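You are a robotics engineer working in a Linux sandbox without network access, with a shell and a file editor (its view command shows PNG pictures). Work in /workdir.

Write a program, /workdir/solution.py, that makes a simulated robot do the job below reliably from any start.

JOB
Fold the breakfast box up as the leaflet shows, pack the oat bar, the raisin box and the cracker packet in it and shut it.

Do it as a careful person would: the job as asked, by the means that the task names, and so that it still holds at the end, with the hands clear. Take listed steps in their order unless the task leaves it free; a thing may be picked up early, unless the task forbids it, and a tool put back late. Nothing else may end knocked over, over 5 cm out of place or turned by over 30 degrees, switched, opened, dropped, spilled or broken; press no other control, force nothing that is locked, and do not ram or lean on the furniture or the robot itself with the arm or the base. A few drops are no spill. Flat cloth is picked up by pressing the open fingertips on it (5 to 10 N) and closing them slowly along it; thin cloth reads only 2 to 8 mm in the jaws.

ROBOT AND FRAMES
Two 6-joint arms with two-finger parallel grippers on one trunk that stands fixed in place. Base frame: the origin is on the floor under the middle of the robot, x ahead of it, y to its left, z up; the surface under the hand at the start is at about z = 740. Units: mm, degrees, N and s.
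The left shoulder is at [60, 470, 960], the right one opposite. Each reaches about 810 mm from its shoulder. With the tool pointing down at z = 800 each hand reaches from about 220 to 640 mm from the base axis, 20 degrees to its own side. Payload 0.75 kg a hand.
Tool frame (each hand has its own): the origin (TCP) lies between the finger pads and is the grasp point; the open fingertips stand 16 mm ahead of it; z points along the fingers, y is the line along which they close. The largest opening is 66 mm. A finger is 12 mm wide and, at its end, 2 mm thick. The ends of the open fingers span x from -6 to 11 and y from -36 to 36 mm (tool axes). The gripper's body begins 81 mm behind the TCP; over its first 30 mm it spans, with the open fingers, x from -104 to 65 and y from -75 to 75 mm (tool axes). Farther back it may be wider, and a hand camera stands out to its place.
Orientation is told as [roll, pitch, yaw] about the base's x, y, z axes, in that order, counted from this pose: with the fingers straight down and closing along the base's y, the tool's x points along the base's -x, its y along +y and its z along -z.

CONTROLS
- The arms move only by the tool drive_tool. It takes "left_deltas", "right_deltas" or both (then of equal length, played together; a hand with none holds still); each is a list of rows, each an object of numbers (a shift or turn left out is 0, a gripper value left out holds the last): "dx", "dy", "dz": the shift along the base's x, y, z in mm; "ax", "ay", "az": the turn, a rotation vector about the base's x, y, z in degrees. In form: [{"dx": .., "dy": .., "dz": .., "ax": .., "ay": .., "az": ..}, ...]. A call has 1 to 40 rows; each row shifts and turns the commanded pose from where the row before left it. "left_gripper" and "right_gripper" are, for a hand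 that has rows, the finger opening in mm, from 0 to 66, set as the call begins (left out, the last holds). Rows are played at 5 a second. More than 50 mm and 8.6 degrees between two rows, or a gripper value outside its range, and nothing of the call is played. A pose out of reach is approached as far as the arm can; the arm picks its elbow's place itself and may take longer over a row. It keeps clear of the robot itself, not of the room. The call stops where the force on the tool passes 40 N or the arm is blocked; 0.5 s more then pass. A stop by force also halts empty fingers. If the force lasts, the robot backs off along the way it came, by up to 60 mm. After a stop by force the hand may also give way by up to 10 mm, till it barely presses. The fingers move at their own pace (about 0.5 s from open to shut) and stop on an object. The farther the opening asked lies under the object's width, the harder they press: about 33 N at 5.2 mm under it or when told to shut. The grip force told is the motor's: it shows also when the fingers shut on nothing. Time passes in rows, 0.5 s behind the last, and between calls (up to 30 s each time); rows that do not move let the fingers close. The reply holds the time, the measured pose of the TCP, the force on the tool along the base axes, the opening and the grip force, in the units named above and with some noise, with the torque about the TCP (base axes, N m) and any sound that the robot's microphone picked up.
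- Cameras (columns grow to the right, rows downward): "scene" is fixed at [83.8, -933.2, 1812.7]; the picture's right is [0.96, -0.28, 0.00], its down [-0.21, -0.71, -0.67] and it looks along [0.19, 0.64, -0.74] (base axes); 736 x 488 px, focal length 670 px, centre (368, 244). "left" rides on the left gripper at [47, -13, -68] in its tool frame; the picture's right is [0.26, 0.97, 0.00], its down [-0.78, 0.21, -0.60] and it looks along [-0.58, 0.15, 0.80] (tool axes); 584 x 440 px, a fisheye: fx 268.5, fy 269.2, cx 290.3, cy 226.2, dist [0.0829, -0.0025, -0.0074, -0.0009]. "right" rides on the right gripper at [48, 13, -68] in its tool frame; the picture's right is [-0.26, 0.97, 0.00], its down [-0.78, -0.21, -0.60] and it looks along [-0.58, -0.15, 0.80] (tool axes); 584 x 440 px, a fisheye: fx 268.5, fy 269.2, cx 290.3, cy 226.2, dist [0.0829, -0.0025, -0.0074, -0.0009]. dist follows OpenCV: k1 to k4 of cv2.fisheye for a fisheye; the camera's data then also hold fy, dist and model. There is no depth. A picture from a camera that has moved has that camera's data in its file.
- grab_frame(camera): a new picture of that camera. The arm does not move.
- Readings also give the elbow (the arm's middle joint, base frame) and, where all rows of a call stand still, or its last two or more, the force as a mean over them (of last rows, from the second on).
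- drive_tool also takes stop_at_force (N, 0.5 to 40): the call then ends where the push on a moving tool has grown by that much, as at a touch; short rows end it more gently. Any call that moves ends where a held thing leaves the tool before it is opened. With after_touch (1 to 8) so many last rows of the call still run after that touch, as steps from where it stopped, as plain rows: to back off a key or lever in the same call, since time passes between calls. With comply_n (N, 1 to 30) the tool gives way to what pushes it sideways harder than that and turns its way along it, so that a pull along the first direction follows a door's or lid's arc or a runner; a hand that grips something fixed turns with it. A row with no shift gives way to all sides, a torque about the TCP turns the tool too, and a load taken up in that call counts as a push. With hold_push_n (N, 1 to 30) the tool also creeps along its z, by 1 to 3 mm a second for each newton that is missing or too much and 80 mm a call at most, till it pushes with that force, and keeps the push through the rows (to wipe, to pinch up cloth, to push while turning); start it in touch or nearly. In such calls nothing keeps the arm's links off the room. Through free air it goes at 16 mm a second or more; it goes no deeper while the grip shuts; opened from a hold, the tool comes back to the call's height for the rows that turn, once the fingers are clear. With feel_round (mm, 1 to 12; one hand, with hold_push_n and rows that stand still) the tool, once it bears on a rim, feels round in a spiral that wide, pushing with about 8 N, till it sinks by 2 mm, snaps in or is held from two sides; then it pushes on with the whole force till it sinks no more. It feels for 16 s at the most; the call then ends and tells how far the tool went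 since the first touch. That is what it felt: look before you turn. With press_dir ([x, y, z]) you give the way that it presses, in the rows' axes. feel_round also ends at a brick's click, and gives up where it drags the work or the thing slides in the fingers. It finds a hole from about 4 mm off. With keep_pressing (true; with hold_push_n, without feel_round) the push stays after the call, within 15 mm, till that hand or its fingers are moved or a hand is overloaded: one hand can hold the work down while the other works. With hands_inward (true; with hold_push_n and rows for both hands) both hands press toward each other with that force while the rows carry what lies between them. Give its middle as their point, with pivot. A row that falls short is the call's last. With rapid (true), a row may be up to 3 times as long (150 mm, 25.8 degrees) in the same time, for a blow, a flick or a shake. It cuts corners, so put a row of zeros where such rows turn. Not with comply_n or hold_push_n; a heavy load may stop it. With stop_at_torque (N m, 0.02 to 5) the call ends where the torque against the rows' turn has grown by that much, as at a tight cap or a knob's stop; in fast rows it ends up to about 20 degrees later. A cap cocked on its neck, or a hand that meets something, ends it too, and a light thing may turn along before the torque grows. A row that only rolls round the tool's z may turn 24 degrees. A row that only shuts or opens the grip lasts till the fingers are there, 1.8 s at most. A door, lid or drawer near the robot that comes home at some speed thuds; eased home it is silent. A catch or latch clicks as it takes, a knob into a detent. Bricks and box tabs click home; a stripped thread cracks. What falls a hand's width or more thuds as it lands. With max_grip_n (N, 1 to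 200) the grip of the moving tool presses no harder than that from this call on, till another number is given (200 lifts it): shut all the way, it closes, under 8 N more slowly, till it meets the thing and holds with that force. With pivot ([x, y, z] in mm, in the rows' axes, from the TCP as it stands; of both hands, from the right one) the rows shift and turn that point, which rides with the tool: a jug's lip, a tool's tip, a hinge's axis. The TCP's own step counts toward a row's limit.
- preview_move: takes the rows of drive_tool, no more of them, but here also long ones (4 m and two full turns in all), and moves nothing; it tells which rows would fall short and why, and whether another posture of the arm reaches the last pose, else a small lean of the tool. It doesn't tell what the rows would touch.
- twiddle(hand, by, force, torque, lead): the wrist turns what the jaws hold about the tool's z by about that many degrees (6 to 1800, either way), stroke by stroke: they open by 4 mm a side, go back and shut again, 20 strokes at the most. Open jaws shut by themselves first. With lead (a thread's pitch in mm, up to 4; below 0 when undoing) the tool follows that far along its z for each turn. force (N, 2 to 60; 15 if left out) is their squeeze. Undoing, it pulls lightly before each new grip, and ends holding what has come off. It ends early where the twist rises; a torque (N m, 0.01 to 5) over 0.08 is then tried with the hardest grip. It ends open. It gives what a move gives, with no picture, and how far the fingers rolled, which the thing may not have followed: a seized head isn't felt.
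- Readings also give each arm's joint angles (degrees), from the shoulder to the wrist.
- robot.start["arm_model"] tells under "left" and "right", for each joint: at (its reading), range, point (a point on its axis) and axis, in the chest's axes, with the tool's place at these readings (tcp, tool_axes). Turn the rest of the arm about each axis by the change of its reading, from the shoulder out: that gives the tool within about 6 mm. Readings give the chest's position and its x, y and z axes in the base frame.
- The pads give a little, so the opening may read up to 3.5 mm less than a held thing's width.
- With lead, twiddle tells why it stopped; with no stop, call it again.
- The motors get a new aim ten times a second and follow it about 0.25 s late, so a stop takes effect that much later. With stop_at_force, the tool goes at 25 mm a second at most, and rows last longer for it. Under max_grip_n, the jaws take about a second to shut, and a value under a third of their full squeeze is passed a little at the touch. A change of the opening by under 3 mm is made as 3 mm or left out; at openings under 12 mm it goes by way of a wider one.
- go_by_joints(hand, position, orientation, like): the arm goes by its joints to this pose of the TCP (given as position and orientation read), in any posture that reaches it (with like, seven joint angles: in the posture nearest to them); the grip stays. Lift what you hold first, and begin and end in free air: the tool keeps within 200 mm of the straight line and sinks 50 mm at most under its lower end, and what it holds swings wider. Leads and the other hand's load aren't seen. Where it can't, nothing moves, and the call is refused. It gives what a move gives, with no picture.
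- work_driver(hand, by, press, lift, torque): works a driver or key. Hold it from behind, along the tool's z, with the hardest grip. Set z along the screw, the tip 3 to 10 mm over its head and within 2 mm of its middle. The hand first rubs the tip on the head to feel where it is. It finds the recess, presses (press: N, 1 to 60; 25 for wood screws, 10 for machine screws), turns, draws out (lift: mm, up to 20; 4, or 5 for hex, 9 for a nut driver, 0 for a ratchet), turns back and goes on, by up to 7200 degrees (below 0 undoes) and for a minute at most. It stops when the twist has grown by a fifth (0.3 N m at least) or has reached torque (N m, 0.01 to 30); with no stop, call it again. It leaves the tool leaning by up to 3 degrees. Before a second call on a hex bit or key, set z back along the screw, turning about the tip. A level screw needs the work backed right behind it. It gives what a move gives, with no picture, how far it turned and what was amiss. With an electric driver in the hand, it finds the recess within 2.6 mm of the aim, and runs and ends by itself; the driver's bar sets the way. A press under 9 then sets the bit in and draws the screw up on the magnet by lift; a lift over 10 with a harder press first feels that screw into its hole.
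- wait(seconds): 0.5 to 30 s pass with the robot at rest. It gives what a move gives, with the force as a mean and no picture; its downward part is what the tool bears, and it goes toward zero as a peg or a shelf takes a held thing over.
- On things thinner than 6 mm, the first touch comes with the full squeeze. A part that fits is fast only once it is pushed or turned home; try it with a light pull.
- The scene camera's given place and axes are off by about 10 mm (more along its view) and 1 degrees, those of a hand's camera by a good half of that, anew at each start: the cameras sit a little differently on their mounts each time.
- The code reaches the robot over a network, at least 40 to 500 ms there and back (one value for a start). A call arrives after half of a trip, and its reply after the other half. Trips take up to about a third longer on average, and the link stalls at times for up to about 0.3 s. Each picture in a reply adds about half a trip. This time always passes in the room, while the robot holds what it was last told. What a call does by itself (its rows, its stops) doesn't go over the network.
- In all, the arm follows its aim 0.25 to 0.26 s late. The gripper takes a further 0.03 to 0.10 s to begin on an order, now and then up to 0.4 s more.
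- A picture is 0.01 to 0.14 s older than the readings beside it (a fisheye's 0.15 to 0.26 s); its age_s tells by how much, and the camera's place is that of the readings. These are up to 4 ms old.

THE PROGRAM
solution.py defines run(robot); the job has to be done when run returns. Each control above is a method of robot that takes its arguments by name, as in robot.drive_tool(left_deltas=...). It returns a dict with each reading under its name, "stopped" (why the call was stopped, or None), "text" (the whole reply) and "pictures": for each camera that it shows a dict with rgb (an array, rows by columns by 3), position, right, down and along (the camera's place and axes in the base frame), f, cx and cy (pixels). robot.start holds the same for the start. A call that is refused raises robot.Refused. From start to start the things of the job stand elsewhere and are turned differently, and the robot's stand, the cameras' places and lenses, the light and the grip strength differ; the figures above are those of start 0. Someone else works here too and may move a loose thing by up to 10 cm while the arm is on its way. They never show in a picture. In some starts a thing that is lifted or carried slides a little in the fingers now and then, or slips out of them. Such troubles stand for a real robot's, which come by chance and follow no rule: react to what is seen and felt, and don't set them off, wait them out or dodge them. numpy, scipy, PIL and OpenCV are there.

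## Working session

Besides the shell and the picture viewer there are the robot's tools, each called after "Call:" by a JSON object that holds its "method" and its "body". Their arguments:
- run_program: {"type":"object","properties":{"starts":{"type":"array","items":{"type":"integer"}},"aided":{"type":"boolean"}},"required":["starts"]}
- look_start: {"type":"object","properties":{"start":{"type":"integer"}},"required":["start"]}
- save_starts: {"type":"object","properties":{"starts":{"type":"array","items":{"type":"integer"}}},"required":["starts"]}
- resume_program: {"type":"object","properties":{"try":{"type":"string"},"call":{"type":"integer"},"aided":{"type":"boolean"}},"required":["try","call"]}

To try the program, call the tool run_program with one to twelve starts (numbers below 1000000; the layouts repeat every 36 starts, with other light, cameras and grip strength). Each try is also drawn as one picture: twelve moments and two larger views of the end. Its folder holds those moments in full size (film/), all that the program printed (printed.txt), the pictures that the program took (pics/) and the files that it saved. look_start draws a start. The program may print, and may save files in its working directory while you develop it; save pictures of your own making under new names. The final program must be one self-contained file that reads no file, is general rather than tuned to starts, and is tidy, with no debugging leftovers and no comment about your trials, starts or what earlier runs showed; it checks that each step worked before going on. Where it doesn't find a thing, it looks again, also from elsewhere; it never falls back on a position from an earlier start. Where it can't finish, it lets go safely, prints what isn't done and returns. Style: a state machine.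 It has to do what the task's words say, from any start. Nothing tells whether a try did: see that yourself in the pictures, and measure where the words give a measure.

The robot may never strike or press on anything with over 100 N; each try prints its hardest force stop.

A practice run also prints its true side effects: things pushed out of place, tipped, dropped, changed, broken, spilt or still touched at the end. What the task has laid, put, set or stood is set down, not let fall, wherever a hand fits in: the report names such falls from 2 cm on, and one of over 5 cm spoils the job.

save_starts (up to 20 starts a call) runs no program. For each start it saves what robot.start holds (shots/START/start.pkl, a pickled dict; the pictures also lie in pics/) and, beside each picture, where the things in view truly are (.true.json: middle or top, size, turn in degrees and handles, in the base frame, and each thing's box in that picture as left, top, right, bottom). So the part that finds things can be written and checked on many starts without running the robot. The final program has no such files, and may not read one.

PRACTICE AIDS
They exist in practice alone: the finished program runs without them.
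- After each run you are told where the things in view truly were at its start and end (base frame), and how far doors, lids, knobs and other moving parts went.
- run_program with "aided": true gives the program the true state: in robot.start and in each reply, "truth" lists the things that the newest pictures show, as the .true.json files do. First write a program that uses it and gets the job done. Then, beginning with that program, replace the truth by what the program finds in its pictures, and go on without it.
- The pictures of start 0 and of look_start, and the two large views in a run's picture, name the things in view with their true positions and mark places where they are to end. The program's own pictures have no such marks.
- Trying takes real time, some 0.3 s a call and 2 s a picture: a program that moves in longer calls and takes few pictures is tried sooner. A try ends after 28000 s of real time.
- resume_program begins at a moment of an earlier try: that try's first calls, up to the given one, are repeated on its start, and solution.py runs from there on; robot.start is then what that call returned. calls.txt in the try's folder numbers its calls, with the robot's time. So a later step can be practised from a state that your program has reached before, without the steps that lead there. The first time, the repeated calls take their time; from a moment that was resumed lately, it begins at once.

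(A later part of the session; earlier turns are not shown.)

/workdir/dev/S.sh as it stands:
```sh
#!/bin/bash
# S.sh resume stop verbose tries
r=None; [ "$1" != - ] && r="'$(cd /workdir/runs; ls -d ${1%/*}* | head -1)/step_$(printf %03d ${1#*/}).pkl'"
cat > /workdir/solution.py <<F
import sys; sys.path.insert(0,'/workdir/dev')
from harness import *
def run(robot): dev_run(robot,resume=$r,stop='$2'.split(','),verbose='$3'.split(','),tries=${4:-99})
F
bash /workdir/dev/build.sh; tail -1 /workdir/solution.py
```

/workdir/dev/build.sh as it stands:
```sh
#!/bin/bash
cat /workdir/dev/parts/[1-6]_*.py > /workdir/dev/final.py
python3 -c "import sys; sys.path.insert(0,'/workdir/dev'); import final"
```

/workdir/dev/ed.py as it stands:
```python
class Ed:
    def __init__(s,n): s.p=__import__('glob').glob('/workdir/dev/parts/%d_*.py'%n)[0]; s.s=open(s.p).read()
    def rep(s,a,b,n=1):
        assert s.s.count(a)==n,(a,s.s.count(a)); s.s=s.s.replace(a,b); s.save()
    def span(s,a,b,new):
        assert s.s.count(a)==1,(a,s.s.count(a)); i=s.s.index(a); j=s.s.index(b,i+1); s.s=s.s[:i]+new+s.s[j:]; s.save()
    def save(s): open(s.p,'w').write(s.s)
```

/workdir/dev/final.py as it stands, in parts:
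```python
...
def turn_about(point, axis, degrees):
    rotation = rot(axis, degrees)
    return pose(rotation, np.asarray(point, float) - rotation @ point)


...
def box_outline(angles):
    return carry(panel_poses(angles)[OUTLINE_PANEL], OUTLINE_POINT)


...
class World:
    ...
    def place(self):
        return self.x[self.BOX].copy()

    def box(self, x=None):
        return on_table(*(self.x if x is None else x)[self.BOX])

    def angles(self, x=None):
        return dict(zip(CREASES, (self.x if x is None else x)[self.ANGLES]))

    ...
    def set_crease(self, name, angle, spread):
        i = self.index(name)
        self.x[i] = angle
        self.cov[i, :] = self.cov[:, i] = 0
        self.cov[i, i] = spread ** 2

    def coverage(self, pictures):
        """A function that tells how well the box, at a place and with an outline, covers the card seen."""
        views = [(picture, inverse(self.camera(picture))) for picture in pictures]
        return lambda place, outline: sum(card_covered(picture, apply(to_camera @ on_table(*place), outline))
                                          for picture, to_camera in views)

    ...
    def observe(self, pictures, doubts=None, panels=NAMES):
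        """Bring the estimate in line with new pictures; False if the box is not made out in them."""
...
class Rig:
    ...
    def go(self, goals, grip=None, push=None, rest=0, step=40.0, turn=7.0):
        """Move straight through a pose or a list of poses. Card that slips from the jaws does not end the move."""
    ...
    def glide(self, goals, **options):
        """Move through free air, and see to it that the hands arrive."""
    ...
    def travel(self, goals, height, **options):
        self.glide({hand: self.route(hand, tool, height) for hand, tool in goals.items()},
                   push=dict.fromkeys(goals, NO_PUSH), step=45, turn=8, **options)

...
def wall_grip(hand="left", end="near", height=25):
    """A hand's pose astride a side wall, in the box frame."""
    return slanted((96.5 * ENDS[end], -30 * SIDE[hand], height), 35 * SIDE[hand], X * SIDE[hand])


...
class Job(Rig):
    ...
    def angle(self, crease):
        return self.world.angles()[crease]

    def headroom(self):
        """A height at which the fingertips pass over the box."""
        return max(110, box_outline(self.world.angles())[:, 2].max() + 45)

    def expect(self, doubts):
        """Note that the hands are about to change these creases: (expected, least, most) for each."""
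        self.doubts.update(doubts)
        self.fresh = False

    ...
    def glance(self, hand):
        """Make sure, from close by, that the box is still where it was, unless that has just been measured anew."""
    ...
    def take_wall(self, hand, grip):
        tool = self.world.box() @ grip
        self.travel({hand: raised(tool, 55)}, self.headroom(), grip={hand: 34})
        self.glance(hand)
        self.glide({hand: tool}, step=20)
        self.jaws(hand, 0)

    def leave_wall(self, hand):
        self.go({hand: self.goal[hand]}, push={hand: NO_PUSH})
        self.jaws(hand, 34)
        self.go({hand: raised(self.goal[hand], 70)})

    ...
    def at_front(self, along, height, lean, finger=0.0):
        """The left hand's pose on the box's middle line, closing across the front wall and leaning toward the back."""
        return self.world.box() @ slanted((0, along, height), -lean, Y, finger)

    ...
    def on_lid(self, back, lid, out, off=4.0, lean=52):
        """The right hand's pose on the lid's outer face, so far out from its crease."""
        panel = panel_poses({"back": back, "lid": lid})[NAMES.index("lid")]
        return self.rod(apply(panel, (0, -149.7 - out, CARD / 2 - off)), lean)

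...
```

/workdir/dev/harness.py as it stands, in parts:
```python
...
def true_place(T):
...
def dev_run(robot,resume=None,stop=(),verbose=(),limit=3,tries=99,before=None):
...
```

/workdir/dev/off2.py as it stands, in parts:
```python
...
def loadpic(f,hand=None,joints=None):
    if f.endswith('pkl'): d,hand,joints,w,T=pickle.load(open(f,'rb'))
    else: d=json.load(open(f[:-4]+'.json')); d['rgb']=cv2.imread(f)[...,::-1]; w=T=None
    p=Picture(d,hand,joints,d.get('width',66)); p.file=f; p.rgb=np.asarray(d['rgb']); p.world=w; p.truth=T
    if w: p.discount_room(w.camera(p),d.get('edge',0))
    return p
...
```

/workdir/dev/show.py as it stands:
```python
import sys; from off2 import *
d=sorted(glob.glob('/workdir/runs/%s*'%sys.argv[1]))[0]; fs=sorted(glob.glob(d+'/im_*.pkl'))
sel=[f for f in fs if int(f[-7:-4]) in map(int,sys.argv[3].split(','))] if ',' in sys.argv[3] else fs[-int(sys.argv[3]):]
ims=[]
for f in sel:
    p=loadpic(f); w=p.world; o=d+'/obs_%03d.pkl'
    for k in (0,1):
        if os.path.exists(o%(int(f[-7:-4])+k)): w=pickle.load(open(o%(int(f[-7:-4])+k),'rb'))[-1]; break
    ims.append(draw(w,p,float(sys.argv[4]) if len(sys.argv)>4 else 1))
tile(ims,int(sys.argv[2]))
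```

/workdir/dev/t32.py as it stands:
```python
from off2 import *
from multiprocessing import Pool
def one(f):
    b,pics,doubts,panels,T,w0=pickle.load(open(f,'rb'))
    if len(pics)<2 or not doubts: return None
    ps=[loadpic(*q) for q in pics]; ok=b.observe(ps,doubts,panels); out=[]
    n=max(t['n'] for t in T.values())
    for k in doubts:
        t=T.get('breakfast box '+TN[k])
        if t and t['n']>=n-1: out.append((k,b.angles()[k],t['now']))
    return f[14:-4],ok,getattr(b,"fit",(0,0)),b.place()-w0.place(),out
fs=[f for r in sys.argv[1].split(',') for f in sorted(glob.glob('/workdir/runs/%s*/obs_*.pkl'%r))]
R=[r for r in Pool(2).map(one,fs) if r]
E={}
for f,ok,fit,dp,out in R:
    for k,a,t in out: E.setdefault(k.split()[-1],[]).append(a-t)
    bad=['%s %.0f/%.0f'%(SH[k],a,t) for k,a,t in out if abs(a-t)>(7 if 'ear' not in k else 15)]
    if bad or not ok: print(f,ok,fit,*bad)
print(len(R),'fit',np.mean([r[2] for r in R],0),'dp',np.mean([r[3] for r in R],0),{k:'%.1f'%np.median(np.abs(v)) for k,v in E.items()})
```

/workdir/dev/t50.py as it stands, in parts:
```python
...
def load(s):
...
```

```bash
cd /workdir/dev; cat > t62.py <<'E'
from off2 import *
from multiprocessing import Pool
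def one(f):
    b0,pics,doubts,panels,T,w0=pickle.load(open(f,'rb')); ps=[loadpic(*q) for q in pics]
    out=[f[14:-4],'true %.0f %.0f'%(T['breakfast box back wall']['now'],T['breakfast box lid']['now'])]
    for e in ((88,92),(20,14),(50,50)):
        b=copy.deepcopy(b0); ok=b.observe(ps,{'back':(e[0],0,97),'lid':(e[1],-10,98),'tuck':(70,50,110)},panels)
        out.append('%s %.0f %.0f dy%.0f'%('' if ok else 'NO',b.angles()['back'],b.angles()['lid'],(b.place()-true_place(T))[1]))
    return ' | '.join(out)
fs=['/workdir/runs/123_start25/obs_%d.pkl'%k for k in (633,651,664,682,713)]+['/workdir/runs/124_start25/obs_%d.pkl'%k for k in (629,634,652)]
fs+=[sorted(glob.glob(d+'/obs_*.pkl'))[-1] for d in sorted(glob.glob('/workdir/runs/11[13]*'))]
print('\n'.join(Pool(2).map(one,fs)))
E
python3 t62.py
```

```text
123_start25/obs_633 | true 38 16 |  9 84 dy-104 |  38 16 dy5 |  35 59 dy-121
123_start25/obs_651 | true 40 18 |  -0 63 dy5 |  39 19 dy5 |  42 40 dy-84
123_start25/obs_664 | true 39 18 |  38 20 dy5 |  40 18 dy5 |  41 53 dy-113
123_start25/obs_682 | true 41 19 |  13 64 dy-41 |  39 20 dy5 |  37 36 dy-44
123_start25/obs_713 | true 41 19 |  14 68 dy-56 |  40 21 dy5 |  45 46 dy-114
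124_start25/obs_629 | true 36 16 |  31 22 dy8 |  34 19 dy7 |  32 21 dy7
124_start25/obs_634 | true 36 16 |  16 46 dy6 |  38 13 dy4 |  49 41 dy-114
124_start25/obs_652 | true 28 15 |  7 46 dy5 |  30 13 dy4 |  41 53 dy-145
111_start10/obs_573 | true 88 94 |  87 91 dy-1 |  78 100 dy-10 |  42 46 dy-9
111_start12/obs_624 | true 88 94 |  87 94 dy2 |  106 83 dy-4 |  88 89 dy1
111_start15/obs_654 | true 88 94 |  87 96 dy4 |  68 10 dy-2 |  89 89 dy5
111_start16/obs_667 | true 88 94 |  87 91 dy4 |  70 2 dy-3 |  89 89 dy4
111_start18/obs_662 | true 88 94 |  87 91 dy5 |  107 83 dy-2 |  88 90 dy5
111_start19/obs_615 | true 88 94 |  87 91 dy2 |  106 88 dy-5 |  89 90 dy2
111_start8/obs_591 | true 88 94 |  88 90 dy5 |  70 16 dy-3 |  89 92 dy4
113_start13/obs_614 | true 88 94 |  88 90 dy7 |  67 14 dy-1 |  42 49 dy-1
113_start3/obs_635 | true 88 94 |  88 90 dy8 |  80 98 dy0 |  90 89 dy7
113_start6/obs_605 | true 88 94 |  85 92 dy1 |  66 15 dy-8 |  86 92 dy1
```

```bash
cd /workdir/dev; python3 - <<'E'
from ed import Ed
e=Ed(4)
e.rep('''        for _ in range(2 if doubts else 1):
''','''        if "lid" in doubts:
            angles = self.seek_lid(coverage, angles, doubts)
        for _ in range(2 if doubts else 1):
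''')
e.rep('''    def sketch(self, pictures, doubts):''','''    def seek_lid(self, coverage, angles, doubts):
        """The lid hangs on two creases, so they are sought together; returns the angles that fit best."""
        backs, lids = (np.linspace(least, most, int((most - least) / 9) + 2)
                       for _, least, most in (doubts["back"], doubts["lid"]))
        tried = [{**angles, "back": back, "lid": lid} for back in backs for lid in lids]
        return max(tried, key=lambda these: coverage(self.place(), box_outline(these))
                   - abs(these["back"] - angles["back"]) - abs(these["lid"] - angles["lid"]))

    def sketch(self, pictures, doubts):''')
E
bash build.sh; python3 t62.py; python3 t32.py 111,113,117,123,124
```

```text
123_start25/obs_633 | true 38 16 |  39 15 dy4 |  39 15 dy4 |  39 15 dy4
123_start25/obs_651 | true 40 18 |  39 19 dy5 |  39 19 dy5 |  39 19 dy5
123_start25/obs_664 | true 39 18 |  39 18 dy4 |  39 18 dy4 |  39 18 dy4
123_start25/obs_682 | true 41 19 |  39 21 dy5 |  39 21 dy5 |  39 21 dy5
123_start25/obs_713 | true 41 19 |  39 21 dy5 |  39 21 dy5 |  39 21 dy5
124_start25/obs_629 | true 36 16 |  32 21 dy8 |  33 19 dy6 |  32 21 dy8
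124_start25/obs_634 | true 36 16 |  40 12 dy4 |  40 12 dy4 |  40 12 dy4
124_start25/obs_652 | true 28 15 |  29 15 dy4 |  29 15 dy4 |  29 15 dy4
111_start10/obs_573 | true 88 94 |  87 91 dy-1 |  87 90 dy-1 |  87 90 dy-1
111_start12/obs_624 | true 88 94 |  87 95 dy2 |  87 95 dy2 |  87 95 dy2
111_start15/obs_654 | true 88 94 |  87 93 dy4 |  87 93 dy4 |  87 93 dy4
111_start16/obs_667 | true 88 94 |  87 91 dy4 |  89 89 dy4 |  89 89 dy4
111_start18/obs_662 | true 88 94 |  87 91 dy5 |  87 91 dy5 |  87 91 dy5
111_start19/obs_615 | true 88 94 |  87 91 dy2 |  87 91 dy2 |  87 91 dy2
111_start8/obs_591 | true 88 94 |  88 93 dy4 |  88 93 dy4 |  88 93 dy4
113_start13/obs_614 | true 88 94 |  88 90 dy7 |  89 90 dy7 |  89 90 dy7
113_start3/obs_635 | true 88 94 |  89 90 dy7 |  89 90 dy7 |  89 90 dy7
113_start6/obs_605 | true 88 94 |  85 92 dy1 |  85 92 dy1 |  85 92 dy1
111_start10/obs_453 True (np.int64(47), 57) lid 10/-2
111_start10/obs_496 True (np.int64(240), 254) lid -11/-1
111_start12/obs_384 True (np.int64(293), 321) top 71/80
111_start12/obs_624 True (np.int64(312), 368) tuck 64/85
111_start15/obs_399 True (np.int64(284), 306) top 70/81
111_start18/obs_388 True (np.int64(241), 265) top 70/80
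111_start18/obs_501 True (np.int64(64), 69) nw 125/90
111_start19/obs_474 True (np.int64(57), 63) back 11/19 lid 9/-2
111_start19/obs_489 True (np.int64(296), 311) lid -10/-1
111_start19/obs_615 True (np.int64(243), 281) tuck 68/85
113_start13/obs_343 True (0, 0) top 72/80
113_start13/obs_511 True (0, 0) lid 9/-2
113_start3/obs_394 True (0, 0) top 71/80
113_start3/obs_540 True (0, 0) lid -13/-1 fw 108/100
113_start6/obs_364 True (0, 0) top 70/80
113_start6/obs_503 True (0, 0) lid 10/-2
113_start6/obs_517 True (0, 0) lid -10/-2
117_start23/obs_191 True (0, 0) nfe -32/0 nbe -21/0
117_start24/obs_387 True (0, 0) top 71/80
117_start24/obs_533 True (0, 0) lid -8/-1
117_start24/obs_548 True (0, 0) lid -9/-1
117_start25/obs_372 True (0, 0) top 92/80
261 fit [144.9 156.1] dp [ 0. -0. -0.] {'ear': '1.0', 'inner': '1.4', 'front': '1.0', 'top': '2.9', 'back': '1.1', 'lid': '1.9', 'wing': '2.4', 'tuck': '2.4'}
```

```bash
cd /workdir/dev; python3 - <<'E'
from ed import Ed
e=Ed(4)
e.rep('''        if "lid" in doubts:
''','''        if np.ptp(doubts.get("lid", 0)) > 60:
''')
E
bash build.sh; python3 t32.py 111,113,117,123,124
```

```text
111_start12/obs_384 True (np.int64(293), 321) top 71/80
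111_start12/obs_624 True (np.int64(312), 368) tuck 64/85
111_start15/obs_399 True (np.int64(284), 306) top 70/81
111_start18/obs_388 True (np.int64(241), 265) top 70/80
111_start19/obs_615 True (np.int64(243), 281) tuck 68/85
113_start13/obs_343 True (0, 0) top 72/80
113_start3/obs_394 True (0, 0) top 71/80
113_start6/obs_364 True (0, 0) top 70/80
117_start23/obs_191 True (0, 0) nfe -32/0 nbe -21/0
117_start24/obs_387 True (0, 0) top 71/80
117_start25/obs_372 True (0, 0) top 92/80
261 fit [144.9 156.1] dp [0. 0. 0.] {'ear': '1.0', 'inner': '1.4', 'front': '1.0', 'top': '2.9', 'back': '1.1', 'lid': '1.2', 'wing': '2.4', 'tuck': '1.1'}
```

Call:
{"method": "resume_program", "body": {"try": "runs/116_start25", "call": 613, "aided": true}}

```text
start 25: the program ran to its end; ended at 1361 s after 148 calls; force stops 5, the hardest at 44 N; side effects: none; picture: runs/125_start25/film.png
truly, at the start (base frame, mm): breakfast box middle [386.0, -86.0, 741.0], turned 178.0 degrees; oat bar middle [346.0, 238.0, 750.0], turned 49.0 degrees; breakfast box inside top [386.0, -87.0, 743.0], turned 178.0 degrees; raisin box middle [572.0, 153.0, 749.0], turned -70.0 degrees; cracker packet middle [522.0, 309.0, 750.0], turned -132.0 degrees; breakfast box right side middle [266.0, -81.0, 741.0], turned to 0.0 degrees (shut 90.0, open 0.0); breakfast box right front ear middle [271.0, 46.0, 741.0], turned to -0.0 degrees (shut 90.0, open 0.0); breakfast box inner wall middle [394.0, 94.0, 741.0], turned to 0.0 degrees (shut 90.0, open 0.0); breakfast box front wall middle [391.0, 40.0, 741.0], turned to -0.0 degrees (shut 90.0, open 0.0); breakfast box wall top middle [393.0, 67.0, 741.0], turned to 0.0 degrees (shut 90.0, open 0.0); breakfast box right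 back ear middle [261.0, -206.0, 741.0], turned to 0.0 degrees (shut 90.0, open 0.0); breakfast box back wall middle [381.0, -211.0, 741.0], turned to -0.0 degrees (shut 90.0, open 0.0); breakfast box left front ear middle [512.0, 37.0, 741.0], turned to -0.0 degrees (shut 90.0, open 0.0); breakfast box left side middle [507.0, -91.0, 741.0], turned to 0.0 degrees (shut 90.0, open 0.0); breakfast box left back ear middle [502.0, -216.0, 741.0], turned to 0.0 degrees (shut 90.0, open 0.0); breakfast box right lid wing middle [266.0, -331.0, 741.0], turned to 0.0 degrees (shut 90.0, open 0.0)
truly, at the end (base frame, mm): breakfast box middle [391.0, 139.0, 741.0], turned -178.0 degrees; oat bar middle [402.0, 51.0, 753.0], turned 5.0 degrees; breakfast box inside top [391.0, 137.0, 743.0], turned -178.0 degrees; raisin box middle [431.0, 103.0, 752.0], turned 94.0 degrees; cracker packet middle [365.0, 109.0, 753.0], turned 94.0 degrees; breakfast box back wall middle [396.0, 13.0, 741.0], turned to 0.0 degrees (shut 90.0, open 0.0); breakfast box right back ear middle [324.0, 32.0, 766.0], turned to 76.1 degrees (shut 90.0, open 0.0); breakfast box left back ear middle [466.0, 37.0, 766.0], turned to 76.3 degrees (shut 90.0, open 0.0); breakfast box lid middle [401.0, -106.0, 751.0], turned to 5.5 degrees (shut 90.0, open 0.0); breakfast box right side middle [294.0, 135.0, 766.0], turned to 88.3 degrees (shut 90.0, open 0.0); breakfast box right lid wing middle [312.0, -111.0, 770.0], turned to 99.6 degrees (shut 90.0, open 0.0); breakfast box left lid wing middle [491.0, -105.0, 770.0], turned to 96.8 degrees (shut 90.0, open 0.0); breakfast box right front ear middle [320.0, 235.0, 766.0], turned to 90.0 degrees (shut 90.0, open 0.0); breakfast box wall top middle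 [388.0, 238.0, 790.0], turned to 75.0 degrees (shut 90.0, open 0.0); breakfast box left side middle [489.0, 143.0, 766.0], turned to 88.3 degrees (shut 90.0, open 0.0); breakfast box inner wall middle [388.0, 234.0, 768.0], turned to 103.9 degrees (shut 90.0, open 0.0)
truly, parts that move: breakfast box right side turns from 90 (shut) to 0 (open) degrees: 0 at the start, 0 to 91.4 on the way, 88.3 at the end; breakfast box right front ear turns from 90 (shut) to 0 (open) degrees: -0 at the start, -0 to 90.1 on the way, 90 at the end; breakfast box inner wall turns from 90 (shut) to 0 (open) degrees: 0 at the start, 0 to 103.9 on the way, 103.9 at the end; breakfast box front wall turns from 90 (shut) to 0 (open) degrees: -0 at the start, -0 to 90.5 on the way, 89.6 at the end; breakfast box wall top turns from 90 (shut) to 0 (open) degrees: 0 at the start, 0 to 80.8 on the way, 75 at the end; breakfast box right back ear turns from 90 (shut) to 0 (open) degrees: 0 at the start, 0 to 98.5 on the way, 76.1 at the end; breakfast box back wall turns from 90 (shut) to 0 (open) degrees: -0 at the start, -0.1 to 90.9 on the way, 0 at the end; breakfast box left front ear turns from 90 (shut) to 0 (open) degrees: -0 at the start, -0 to -0 on the way, -0 at the end
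Setback at the back wall: stopped in row 2 (left hand): the force on the tool passed its limit at 40 N (the readings are from after the stop); the commanded pose is now the measured one
Setback at the back wall: stopped in row 2 (left hand): the force on the tool passed its limit at 40 N (the readings are from after the stop); the commanded pose is now the measured one
Setback at the back wall: stopped in row 2 (left hand): the force on the tool passed its limit at 40 N (the readings are from after the stop); the commanded pose is now the measured one
Setback at the back wall: stopped in row 2 (left hand): the force on the tool passed its limit at 40 N (the readings are from after the stop); the commanded pose is now the measured one
Gave up (setbacks at the back wall: 4 tries). Not done: the back wall, the lid's wings, the lid's flap, packing, shutting the lid.
```

```bash
cd /workdir; cut -c1-200 runs/125_start25/log.txt | tail -n +12
```

```text
    bring_lid_over:19 625 r [33 -13.6 123] e [32 -7.1 39] F [-10, -25, 25] w0 back=90.9 lid=41.2 408.0 174.0
    bring_lid_over:23 626 r [0.7 -391 71] e [0.6 1.0 1.2] F [5, 2, -6] w0 back=39.2 lid=17.0 392.0 158.0
WINGS 626
  survey 629 t1106 [392 143 4.1] err [0.5 5.8 1.1]  0/0 back 34/36.4 lid 19/15.7 nw 86/82.8 fw 104/96.9
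  > move_box
WINGS 639
  survey 642 t1132 [386 153 0.5] err [-0.0 5.9 0.5]  0/0 lid 19/15.7 nw 86/82.8 fw 104/96.8
  > fold_wing near
    lower_lid:2 643 l [38 -178 132] e [1.9 -3.1 1.9] F [2, -2, 3] w40 r [-0.2 -429 178] e [-0.2 0.9 -2.3] F [-1, 0, 3] w66 back=35.8 lid=15.7 nw=82.8 386.0 147.0
    lower_lid:4 644 l [37 -220 16.9] e [1.0 1.0 2.9] F [-9, 9, 5] w40 back=0.0 lid=9.4 nw=82.8 386.0 147.0
    fold_wing:4 645 l [36 -219 5.5] e [0.3 2.1 -0.2] F [1, 0, 20] w40 back=-0.1 lid=0.1 nw=82.8 386.0 147.0
    fold_wing:5 646 r [-0.6 -398 129] e [-0.7 1.6 -0.5] F [-6, -3, 2] w66 back=-0.1 lid=0.1 nw=82.8 386.0 147.0
  > sweep near wing
    fold_wing:12 661 r [2.9 -429 131] e [3.0 1.3 1.0] F [5, 3, -4] w60 back=-0.1 lid=0.1 nw=99.8 387.0 147.0
WINGS 662
  survey 665 t1169 [385 155 0.5] err [-0.5 5.7 0.5]  0/0 lid 3/2.5 nw 123/99.7
TUCK 665
BACK_WALL 665
  > break_back_wall
BACK_WALL 678
  survey 681 t1203 [383 148 -0.4] err [-0.2 4.4 0.6]  0/0 back 10/6.1 lid -1/3.7 nbe 88/83.8 nw 124/99.7 fbe 88/81.9
  > raise_back_wall
   STOP 686 stopped in row 2 (left hand): the force on the tool passed its limit at 40 N (the readings are from after the stop); the commanded pose is now the mea
PRINT Setback at the back wall: stopped in row 2 (left hand): the force on the tool passed its limit at 40 N (the readings are from after the stop); the commanded pose is now the measured one
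  > let_go
BACK_WALL 690
  survey 693 t1229 [385 146 -0.5] err [-0.3 4.3 0.5]  0/0 back 10/5.1 lid -2/4.0 nbe 88/81.8 nw 125/99.7 fbe 88/80.3
  > raise_back_wall
   STOP 699 stopped in row 2 (left hand): the force on the tool passed its limit at 40 N (the readings are from after the stop); the commanded pose is now the mea
PRINT Setback at the back wall: stopped in row 2 (left hand): the force on the tool passed its limit at 40 N (the readings are from after the stop); the commanded pose is now the measured one
  > let_go
BACK_WALL 703
  survey 708 t1258 [387 144 -0.5] err [-0.5 4.2 0.5]  0/0 back 10/4.8 lid -3/4.1 nbe 88/79.6 nw 125/99.7 fbe 88/79.3
  > raise_back_wall
   STOP 713 stopped in row 2 (left hand): the force on the tool passed its limit at 40 N (the readings are from after the stop); the commanded pose is now the mea
PRINT Setback at the back wall: stopped in row 2 (left hand): the force on the tool passed its limit at 40 N (the readings are from after the stop); the commanded pose is now the measured one
  > let_go
BACK_WALL 717
  survey 720 t1284 [388 142 -0.6] err [-0.9 4.4 0.4]  0/0 back 9/4.5 lid -2/4.2 nbe 88/77.6 nw 126/99.7 fbe 88/78.4
  > move_box
BACK_WALL 729
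  survey 732 t1306 [386 153 -0.3] err [-0.5 4.5 0.7]  0/0 back 8/4.0 lid -1/4.3 nbe 88/77.6 nw 126/99.7 fbe 88/78.4
  > raise_back_wall
   STOP 737 stopped in row 2 (left hand): the force on the tool passed its limit at 40 N (the readings are from after the stop); the commanded pose is now the mea
PRINT Setback at the back wall: stopped in row 2 (left hand): the force on the tool passed its limit at 40 N (the readings are from after the stop); the commanded pose is now the measured one
  > let_go
BACK_WALL 741
  survey 747 t1335 [387 151 -0.3] err [-0.7 4.4 0.7]  0/0 back 9/3.8 lid -3/4.4 nbe 88/74.3 nw 127/99.7 fbe 87/76.4
  > break_back_wall
   STOP 756 stopped in row 16 (right hand): the force on the tool passed its limit at 44 N (the readings are from after the stop); the commanded pose is now the m
  > let_go
PRINT Gave up (setbacks at the back wall: 4 tries). Not done: the back wall, the lid's wings, the lid's flap, packing, shutting the lid.
END 760 t 1360.8
```

```bash
cd /workdir/dev; python3 show.py 125 2 641,642,664,665
```

```text
(no output)
```

View /workdir/pics/m.png

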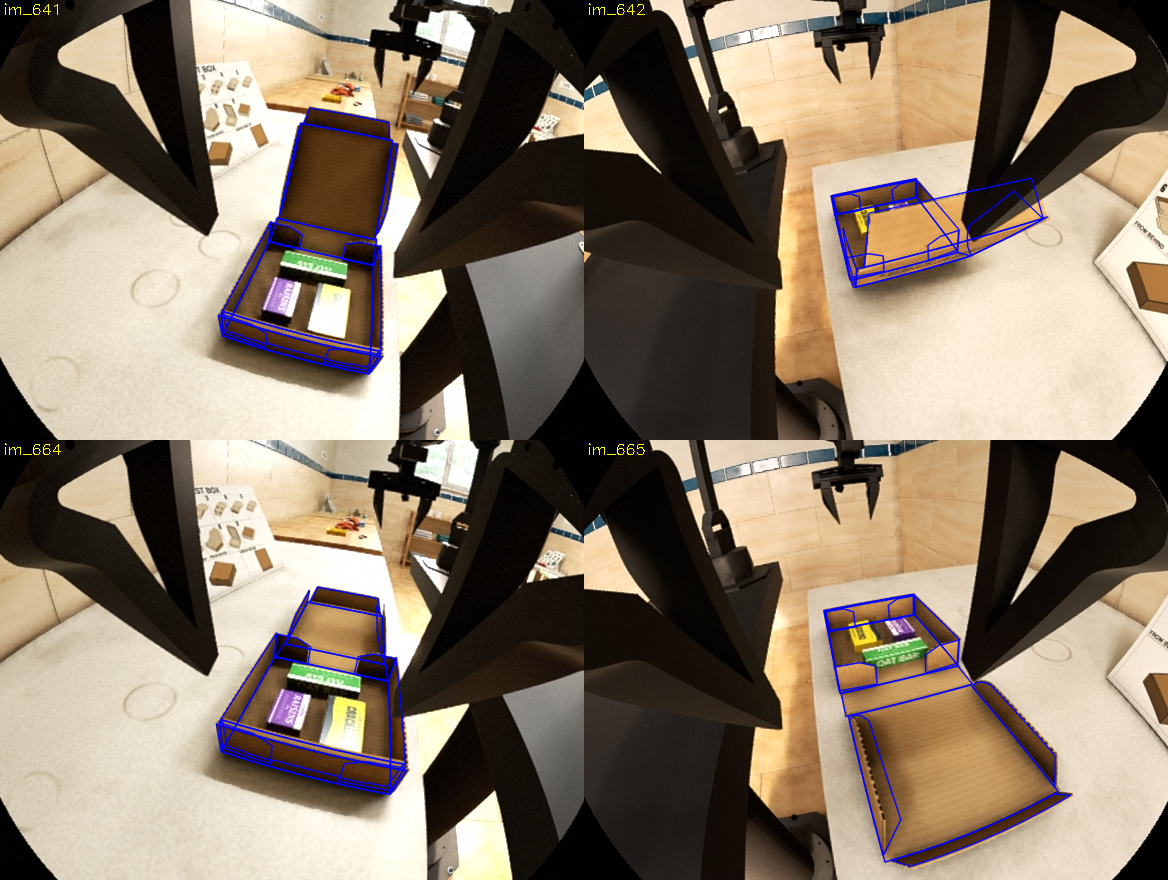

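```bash
cd /workdir/dev; python3 - <<'E'
from ed import Ed
e=Ed(6)
e.rep('''                return "wings"
        return "tuck"
''','''                return "wings"
        return "shut" if self.attempts["shutting the lid"] else "tuck"
''')
e.rep('''(94 if self.attempts[end + " wing"] < 4 else 82)''','''(96 if self.attempts[end + " wing"] < 4 else 82)''')
e.span('''    def bring_lid_over(self):''','''        for crease in ("back", "lid"):
            self.world.set_crease(crease, 65''','''    def prop_lid(self):
        """Tip the tray forward, so that the right hand gets under a lid that lies flat."""
        def tipped(angle):
            return self.world.box() @ turn_about((0, 103, 0), X, -angle) @ wall_grip()

        self.take_wall("left", wall_grip())
        self.go({"left": [tipped(angle) for angle in (3, 6, 9, 11)]})
        self.travel({"right": self.on_lid(6, 0, 262)}, self.headroom() + 80, grip={"right": 0})
        self.glide({"right": self.on_lid(6, 0, 178)}, step=15)
        self.go({"right": [self.on_lid(angle, 0, 178) for angle in (10, 14, 17, 20)],
                 "left": [tipped(angle) for angle in (9, 6, 3, 0)]})
        self.leave_wall("left")

    def bring_lid_over(self):
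        """The right hand swings the lid over the tray, which the left one keeps from sliding; False if a wing jams."""
        back, lid = self.angle("back"), self.angle("lid")
        self.expect({"back": (back, 0, 97), "lid": (lid + 15, -10, 98)})
        flat = back + lid < 11
        if flat:
            self.prop_lid()
        self.travel({"left": self.at_front(130, 55, 40)}, self.headroom(), grip={"left": 0})
        self.glance("left")
        self.glide({"left": self.at_front(107, 30, 40)}, step=15)
        if back + lid < 60:
            if not flat:
                self.travel({"right": self.on_lid(back - 8, lid, 250)}, self.headroom(), grip={"right": 0})
                self.glide({"right": self.on_lid(back - 5, lid, 178)}, step=15)
            self.go({"right": [self.on_lid(angle, 0, 178) for angle in np.linspace(max(20, back + lid), 80, 10)]})
            self.go({"right": self.on_lid(82, 0, 100)}, step=25)
            back, lid = 90, 0
        else:
            self.travel({"right": self.on_lid(back, lid, 100, 40)}, self.headroom(), grip={"right": 0})
''')
E
bash build.sh; awk 'length>120' final.py; cat > ../solution.py <<'E'
import sys; sys.path.insert(0,'/workdir/dev')
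from harness import *
def before(J): J.state='wings'
def run(robot): dev_run(robot,resume='125_start25/step_662.pkl',stop=['none'],verbose=['bring_lid_over','prop_lid','tuck_in'],before=before,limit=3)
E
ls ../runs/125_start25/step_66*; sed -n 1,3p ../runs/125_start25/calls.txt; sed -n 660,667p ../runs/125_start25/calls.txt
```

```text
../runs/125_start25/step_662.pkl
../runs/125_start25/step_665.pkl
1 4.2 s drive_tool
2 4.3 s grab_frame
3 4.7 s grab_frame
660 1158.9 s drive_tool
661 1161.2 s drive_tool
662 1163.7 s drive_tool
663 1165.7 s drive_tool
664 1169.6 s drive_tool
665 1169.7 s grab_frame
666 1169.9 s grab_frame
667 1177.3 s drive_tool
```

Call:
{"method": "resume_program", "body": {"try": "runs/125_start25", "call": 663, "aided": true}}

```text
start 25: the program ran to its end; ended at 1229 s after 35 calls; force stops 0; side effects: none; picture: runs/126_start25/film.png
truly, at the start (base frame, mm): breakfast box middle [386.0, -86.0, 741.0], turned 178.0 degrees; oat bar middle [346.0, 238.0, 750.0], turned 49.0 degrees; breakfast box inside top [386.0, -87.0, 743.0], turned 178.0 degrees; raisin box middle [572.0, 153.0, 749.0], turned -70.0 degrees; cracker packet middle [522.0, 309.0, 750.0], turned -132.0 degrees; breakfast box right side middle [266.0, -81.0, 741.0], turned to 0.0 degrees (shut 90.0, open 0.0); breakfast box right front ear middle [271.0, 46.0, 741.0], turned to -0.0 degrees (shut 90.0, open 0.0); breakfast box inner wall middle [394.0, 94.0, 741.0], turned to 0.0 degrees (shut 90.0, open 0.0); breakfast box front wall middle [391.0, 40.0, 741.0], turned to -0.0 degrees (shut 90.0, open 0.0); breakfast box wall top middle [393.0, 67.0, 741.0], turned to 0.0 degrees (shut 90.0, open 0.0); breakfast box right back ear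 middle [261.0, -206.0, 741.0], turned to 0.0 degrees (shut 90.0, open 0.0); breakfast box back wall middle [381.0, -211.0, 741.0], turned to -0.0 degrees (shut 90.0, open 0.0); breakfast box left front ear middle [512.0, 37.0, 741.0], turned to -0.0 degrees (shut 90.0, open 0.0); breakfast box left side middle [507.0, -91.0, 741.0], turned to 0.0 degrees (shut 90.0, open 0.0); breakfast box left back ear middle [502.0, -216.0, 741.0], turned to 0.0 degrees (shut 90.0, open 0.0); breakfast box right lid wing middle [266.0, -331.0, 741.0], turned to 0.0 degrees (shut 90.0, open 0.0)
truly, at the end (base frame, mm): breakfast box middle [387.0, 162.0, 741.0], turned -179.0 degrees; breakfast box wall top middle [386.0, 261.0, 790.0], turned to 82.2 degrees (shut 90.0, open 0.0); breakfast box front wall middle [386.0, 264.0, 766.0], turned to 89.5 degrees (shut 90.0, open 0.0); breakfast box inner wall middle [386.0, 257.0, 767.0], turned to 98.1 degrees (shut 90.0, open 0.0); breakfast box back wall middle [388.0, 60.0, 766.0], turned to 87.5 degrees (shut 90.0, open 0.0); breakfast box lid middle [387.0, 155.0, 786.0], turned to 94.4 degrees (shut 90.0, open 0.0); breakfast box left side middle [483.0, 163.0, 766.0], turned to 89.9 degrees (shut 90.0, open 0.0); breakfast box right side middle [290.0, 161.0, 766.0], turned to 90.2 degrees (shut 90.0, open 0.0)
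truly, parts that move: breakfast box right side turns from 90 (shut) to 0 (open) degrees: 0 at the start, 0 to 91.4 on the way, 90.2 at the end; breakfast box right front ear turns from 90 (shut) to 0 (open) degrees: -0 at the start, -0 to 89.6 on the way, 89.6 at the end; breakfast box inner wall turns from 90 (shut) to 0 (open) degrees: 0 at the start, 0 to 99.2 on the way, 98.1 at the end; breakfast box front wall turns from 90 (shut) to 0 (open) degrees: -0 at the start, -0 to 90.5 on the way, 89.5 at the end; breakfast box wall top turns from 90 (shut) to 0 (open) degrees: 0 at the start, 0 to 82.2 on the way, 82.2 at the end; breakfast box right back ear turns from 90 (shut) to 0 (open) degrees: 0 at the start, 0 to 98.5 on the way, 89.4 at the end; breakfast box back wall turns from 90 (shut) to 0 (open) degrees: -0 at the start, -0.1 to 90.9 on the way, 87.5 at the end; breakfast box left front ear turns from 90 (shut) to 0 (open) degrees: -0 at the start, -0 to -0 on the way, -0 at the end
The box is folded, packed and shut.
```

```bash
cd /workdir; cut -c1-200 runs/126_start25/log.txt
```

```text
WINGS 662
  survey 665 t1169 [386 155 0.5] err [-0.0 6.0 0.5]  0/0 lid 3/2.5 nw 126/99.7
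SHUT 665
  > bring_lid_over
    prop_lid:6 670 l [-98 38 35] e [-1.2 1.4 -2.9] F [2, -2, 1] w2 back=0.1 lid=2.8 386.0 151.0
    prop_lid:7 671 r [-1.3 -410 30] e [-1.4 0.8 0.6] F [-4, -2, 4] w0 back=0.1 lid=2.8 385.0 152.0
    prop_lid:8 672 r [-0.1 -329 21] e [-0.1 -2.0 0.0] F [-5, -1, 5] w0 back=0.1 lid=2.8 385.0 152.0
    prop_lid:9 673 r [1.0 -317 74] e [0.9 -1.3 -1.1] F [0, -1, -6] w0 l [-97 31 24] e [-0.5 1.1 -0.5] F [-1, 2, -5] w2 back=16.0 lid=9.6 387.0 150.0
    bring_lid_over:7 677 l [-1.0 131 54] e [-1.0 0.9 -1.4] F [3, 1, 2] w0 back=16.0 lid=9.7 388.0 150.0
    bring_lid_over:9 679 l [-0.8 107 29] e [-0.8 0.2 -0.8] F [-5, 2, 4] w0 back=16.1 lid=9.7 388.0 150.0
    bring_lid_over:14 680 r [0.3 -147 222] e [0.3 -1.7 -1.6] F [-6, -8, 0] w0 back=61.6 lid=23.5 388.0 150.0
    bring_lid_over:15 681 r [3.9 -128 149] e [3.8 -1.9 1.5] F [0, -1, 4] w0 back=65.8 lid=23.6 388.0 150.0
    bring_lid_over:23 682 r [0.2 -64 144] e [0.2 0.1 1.2] F [-7, -7, 2] w0 back=88.5 lid=25.4 388.0 150.0
    bring_lid_over:23 683 r [0.1 -30 120] e [0.1 -0.1 0.7] F [-7, -10, 4] w0 back=90.5 lid=46.3 388.0 150.0
    bring_lid_over:23 684 r [-0.2 -9.4 81] e [-0.2 -2.2 -1.4] F [-6, -9, 5] w0 back=90.5 lid=73.2 388.0 150.0
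  > tuck_in
    tuck_in:3 685 l [0.2 152 135] e [0.2 2.0 0.2] F [0, 1, -6] w0 back=90.5 lid=73.5 tuck=60.3 388.0 150.0
    tuck_in:4 686 l [-1.4 88 107] e [-1.3 0.6 -0.3] F [1, -1, 4] w50 back=90.5 lid=73.5 tuck=60.3 388.0 150.0
    tuck_in:5 687 l [-0.2 87 94] e [-0.1 -0.1 1.1] F [2, 0, 5] w50 back=90.5 lid=74.0 tuck=60.3 388.0 150.0
    tuck_in:6 688 r [0.8 -126 33] e [0.8 -0.5 1.0] F [-5, -7, 4] w0 back=89.3 lid=75.6 tuck=60.2 388.0 150.0
    tuck_in:8 689 r [4.0 -106 36] e [3.9 0.2 3.5] F [-6, -7, 4] w0 back=90.5 lid=74.2 tuck=60.2 387.0 151.0
    tuck_in:9 690 l [1.3 67 80] e [1.3 2.4 -0.3] F [-6, 6, 2] w50 back=89.8 lid=75.7 tuck=98.2 388.0 152.0
    tuck_in:11 691 l [0.1 68 66] e [0.0 -0.1 -0.8] F [3, 1, 5] w50 back=89.5 lid=80.4 tuck=97.2 387.0 152.0
    tuck_in:12 692 l [-1.4 92 69] e [-1.3 -0.8 -1.1] F [-6, 4, 2] w50 back=86.9 lid=86.5 tuck=90.3 387.0 162.0
    tuck_in:13 693 l [-4.6 96 45] e [-4.4 3.2 -5.0] F [1, 0, 11] w49 back=87.5 lid=94.4 tuck=83.8 387.0 162.0
    tuck_in:14 694 l [-0.1 93 110] e [-0.1 -0.1 -0.4] F [-1, 0, -6] w50 r [1.1 -139 49] e [1.1 0.7 -1.0] F [8, 7, -7] w0 back=87.5 lid=94.4 tuck=83.8 387.0 162.0
SHUT 694
  survey 697 t1228 [388 168 1.4] err [1.2 5.9 0.4]  0/0 back 87/87.5 lid 91/94.4 tuck 69/83.8 nw 126/99.3 fs 94/89.9
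PRINT The box is folded, packed and shut.
END 697 t 1228.4
```

```bash
cd /workdir; bash dev/S.sh - none none
```

```text
def run(robot): dev_run(robot,resume=None,stop='none'.split(','),verbose='none'.split(','),tries=99)
```

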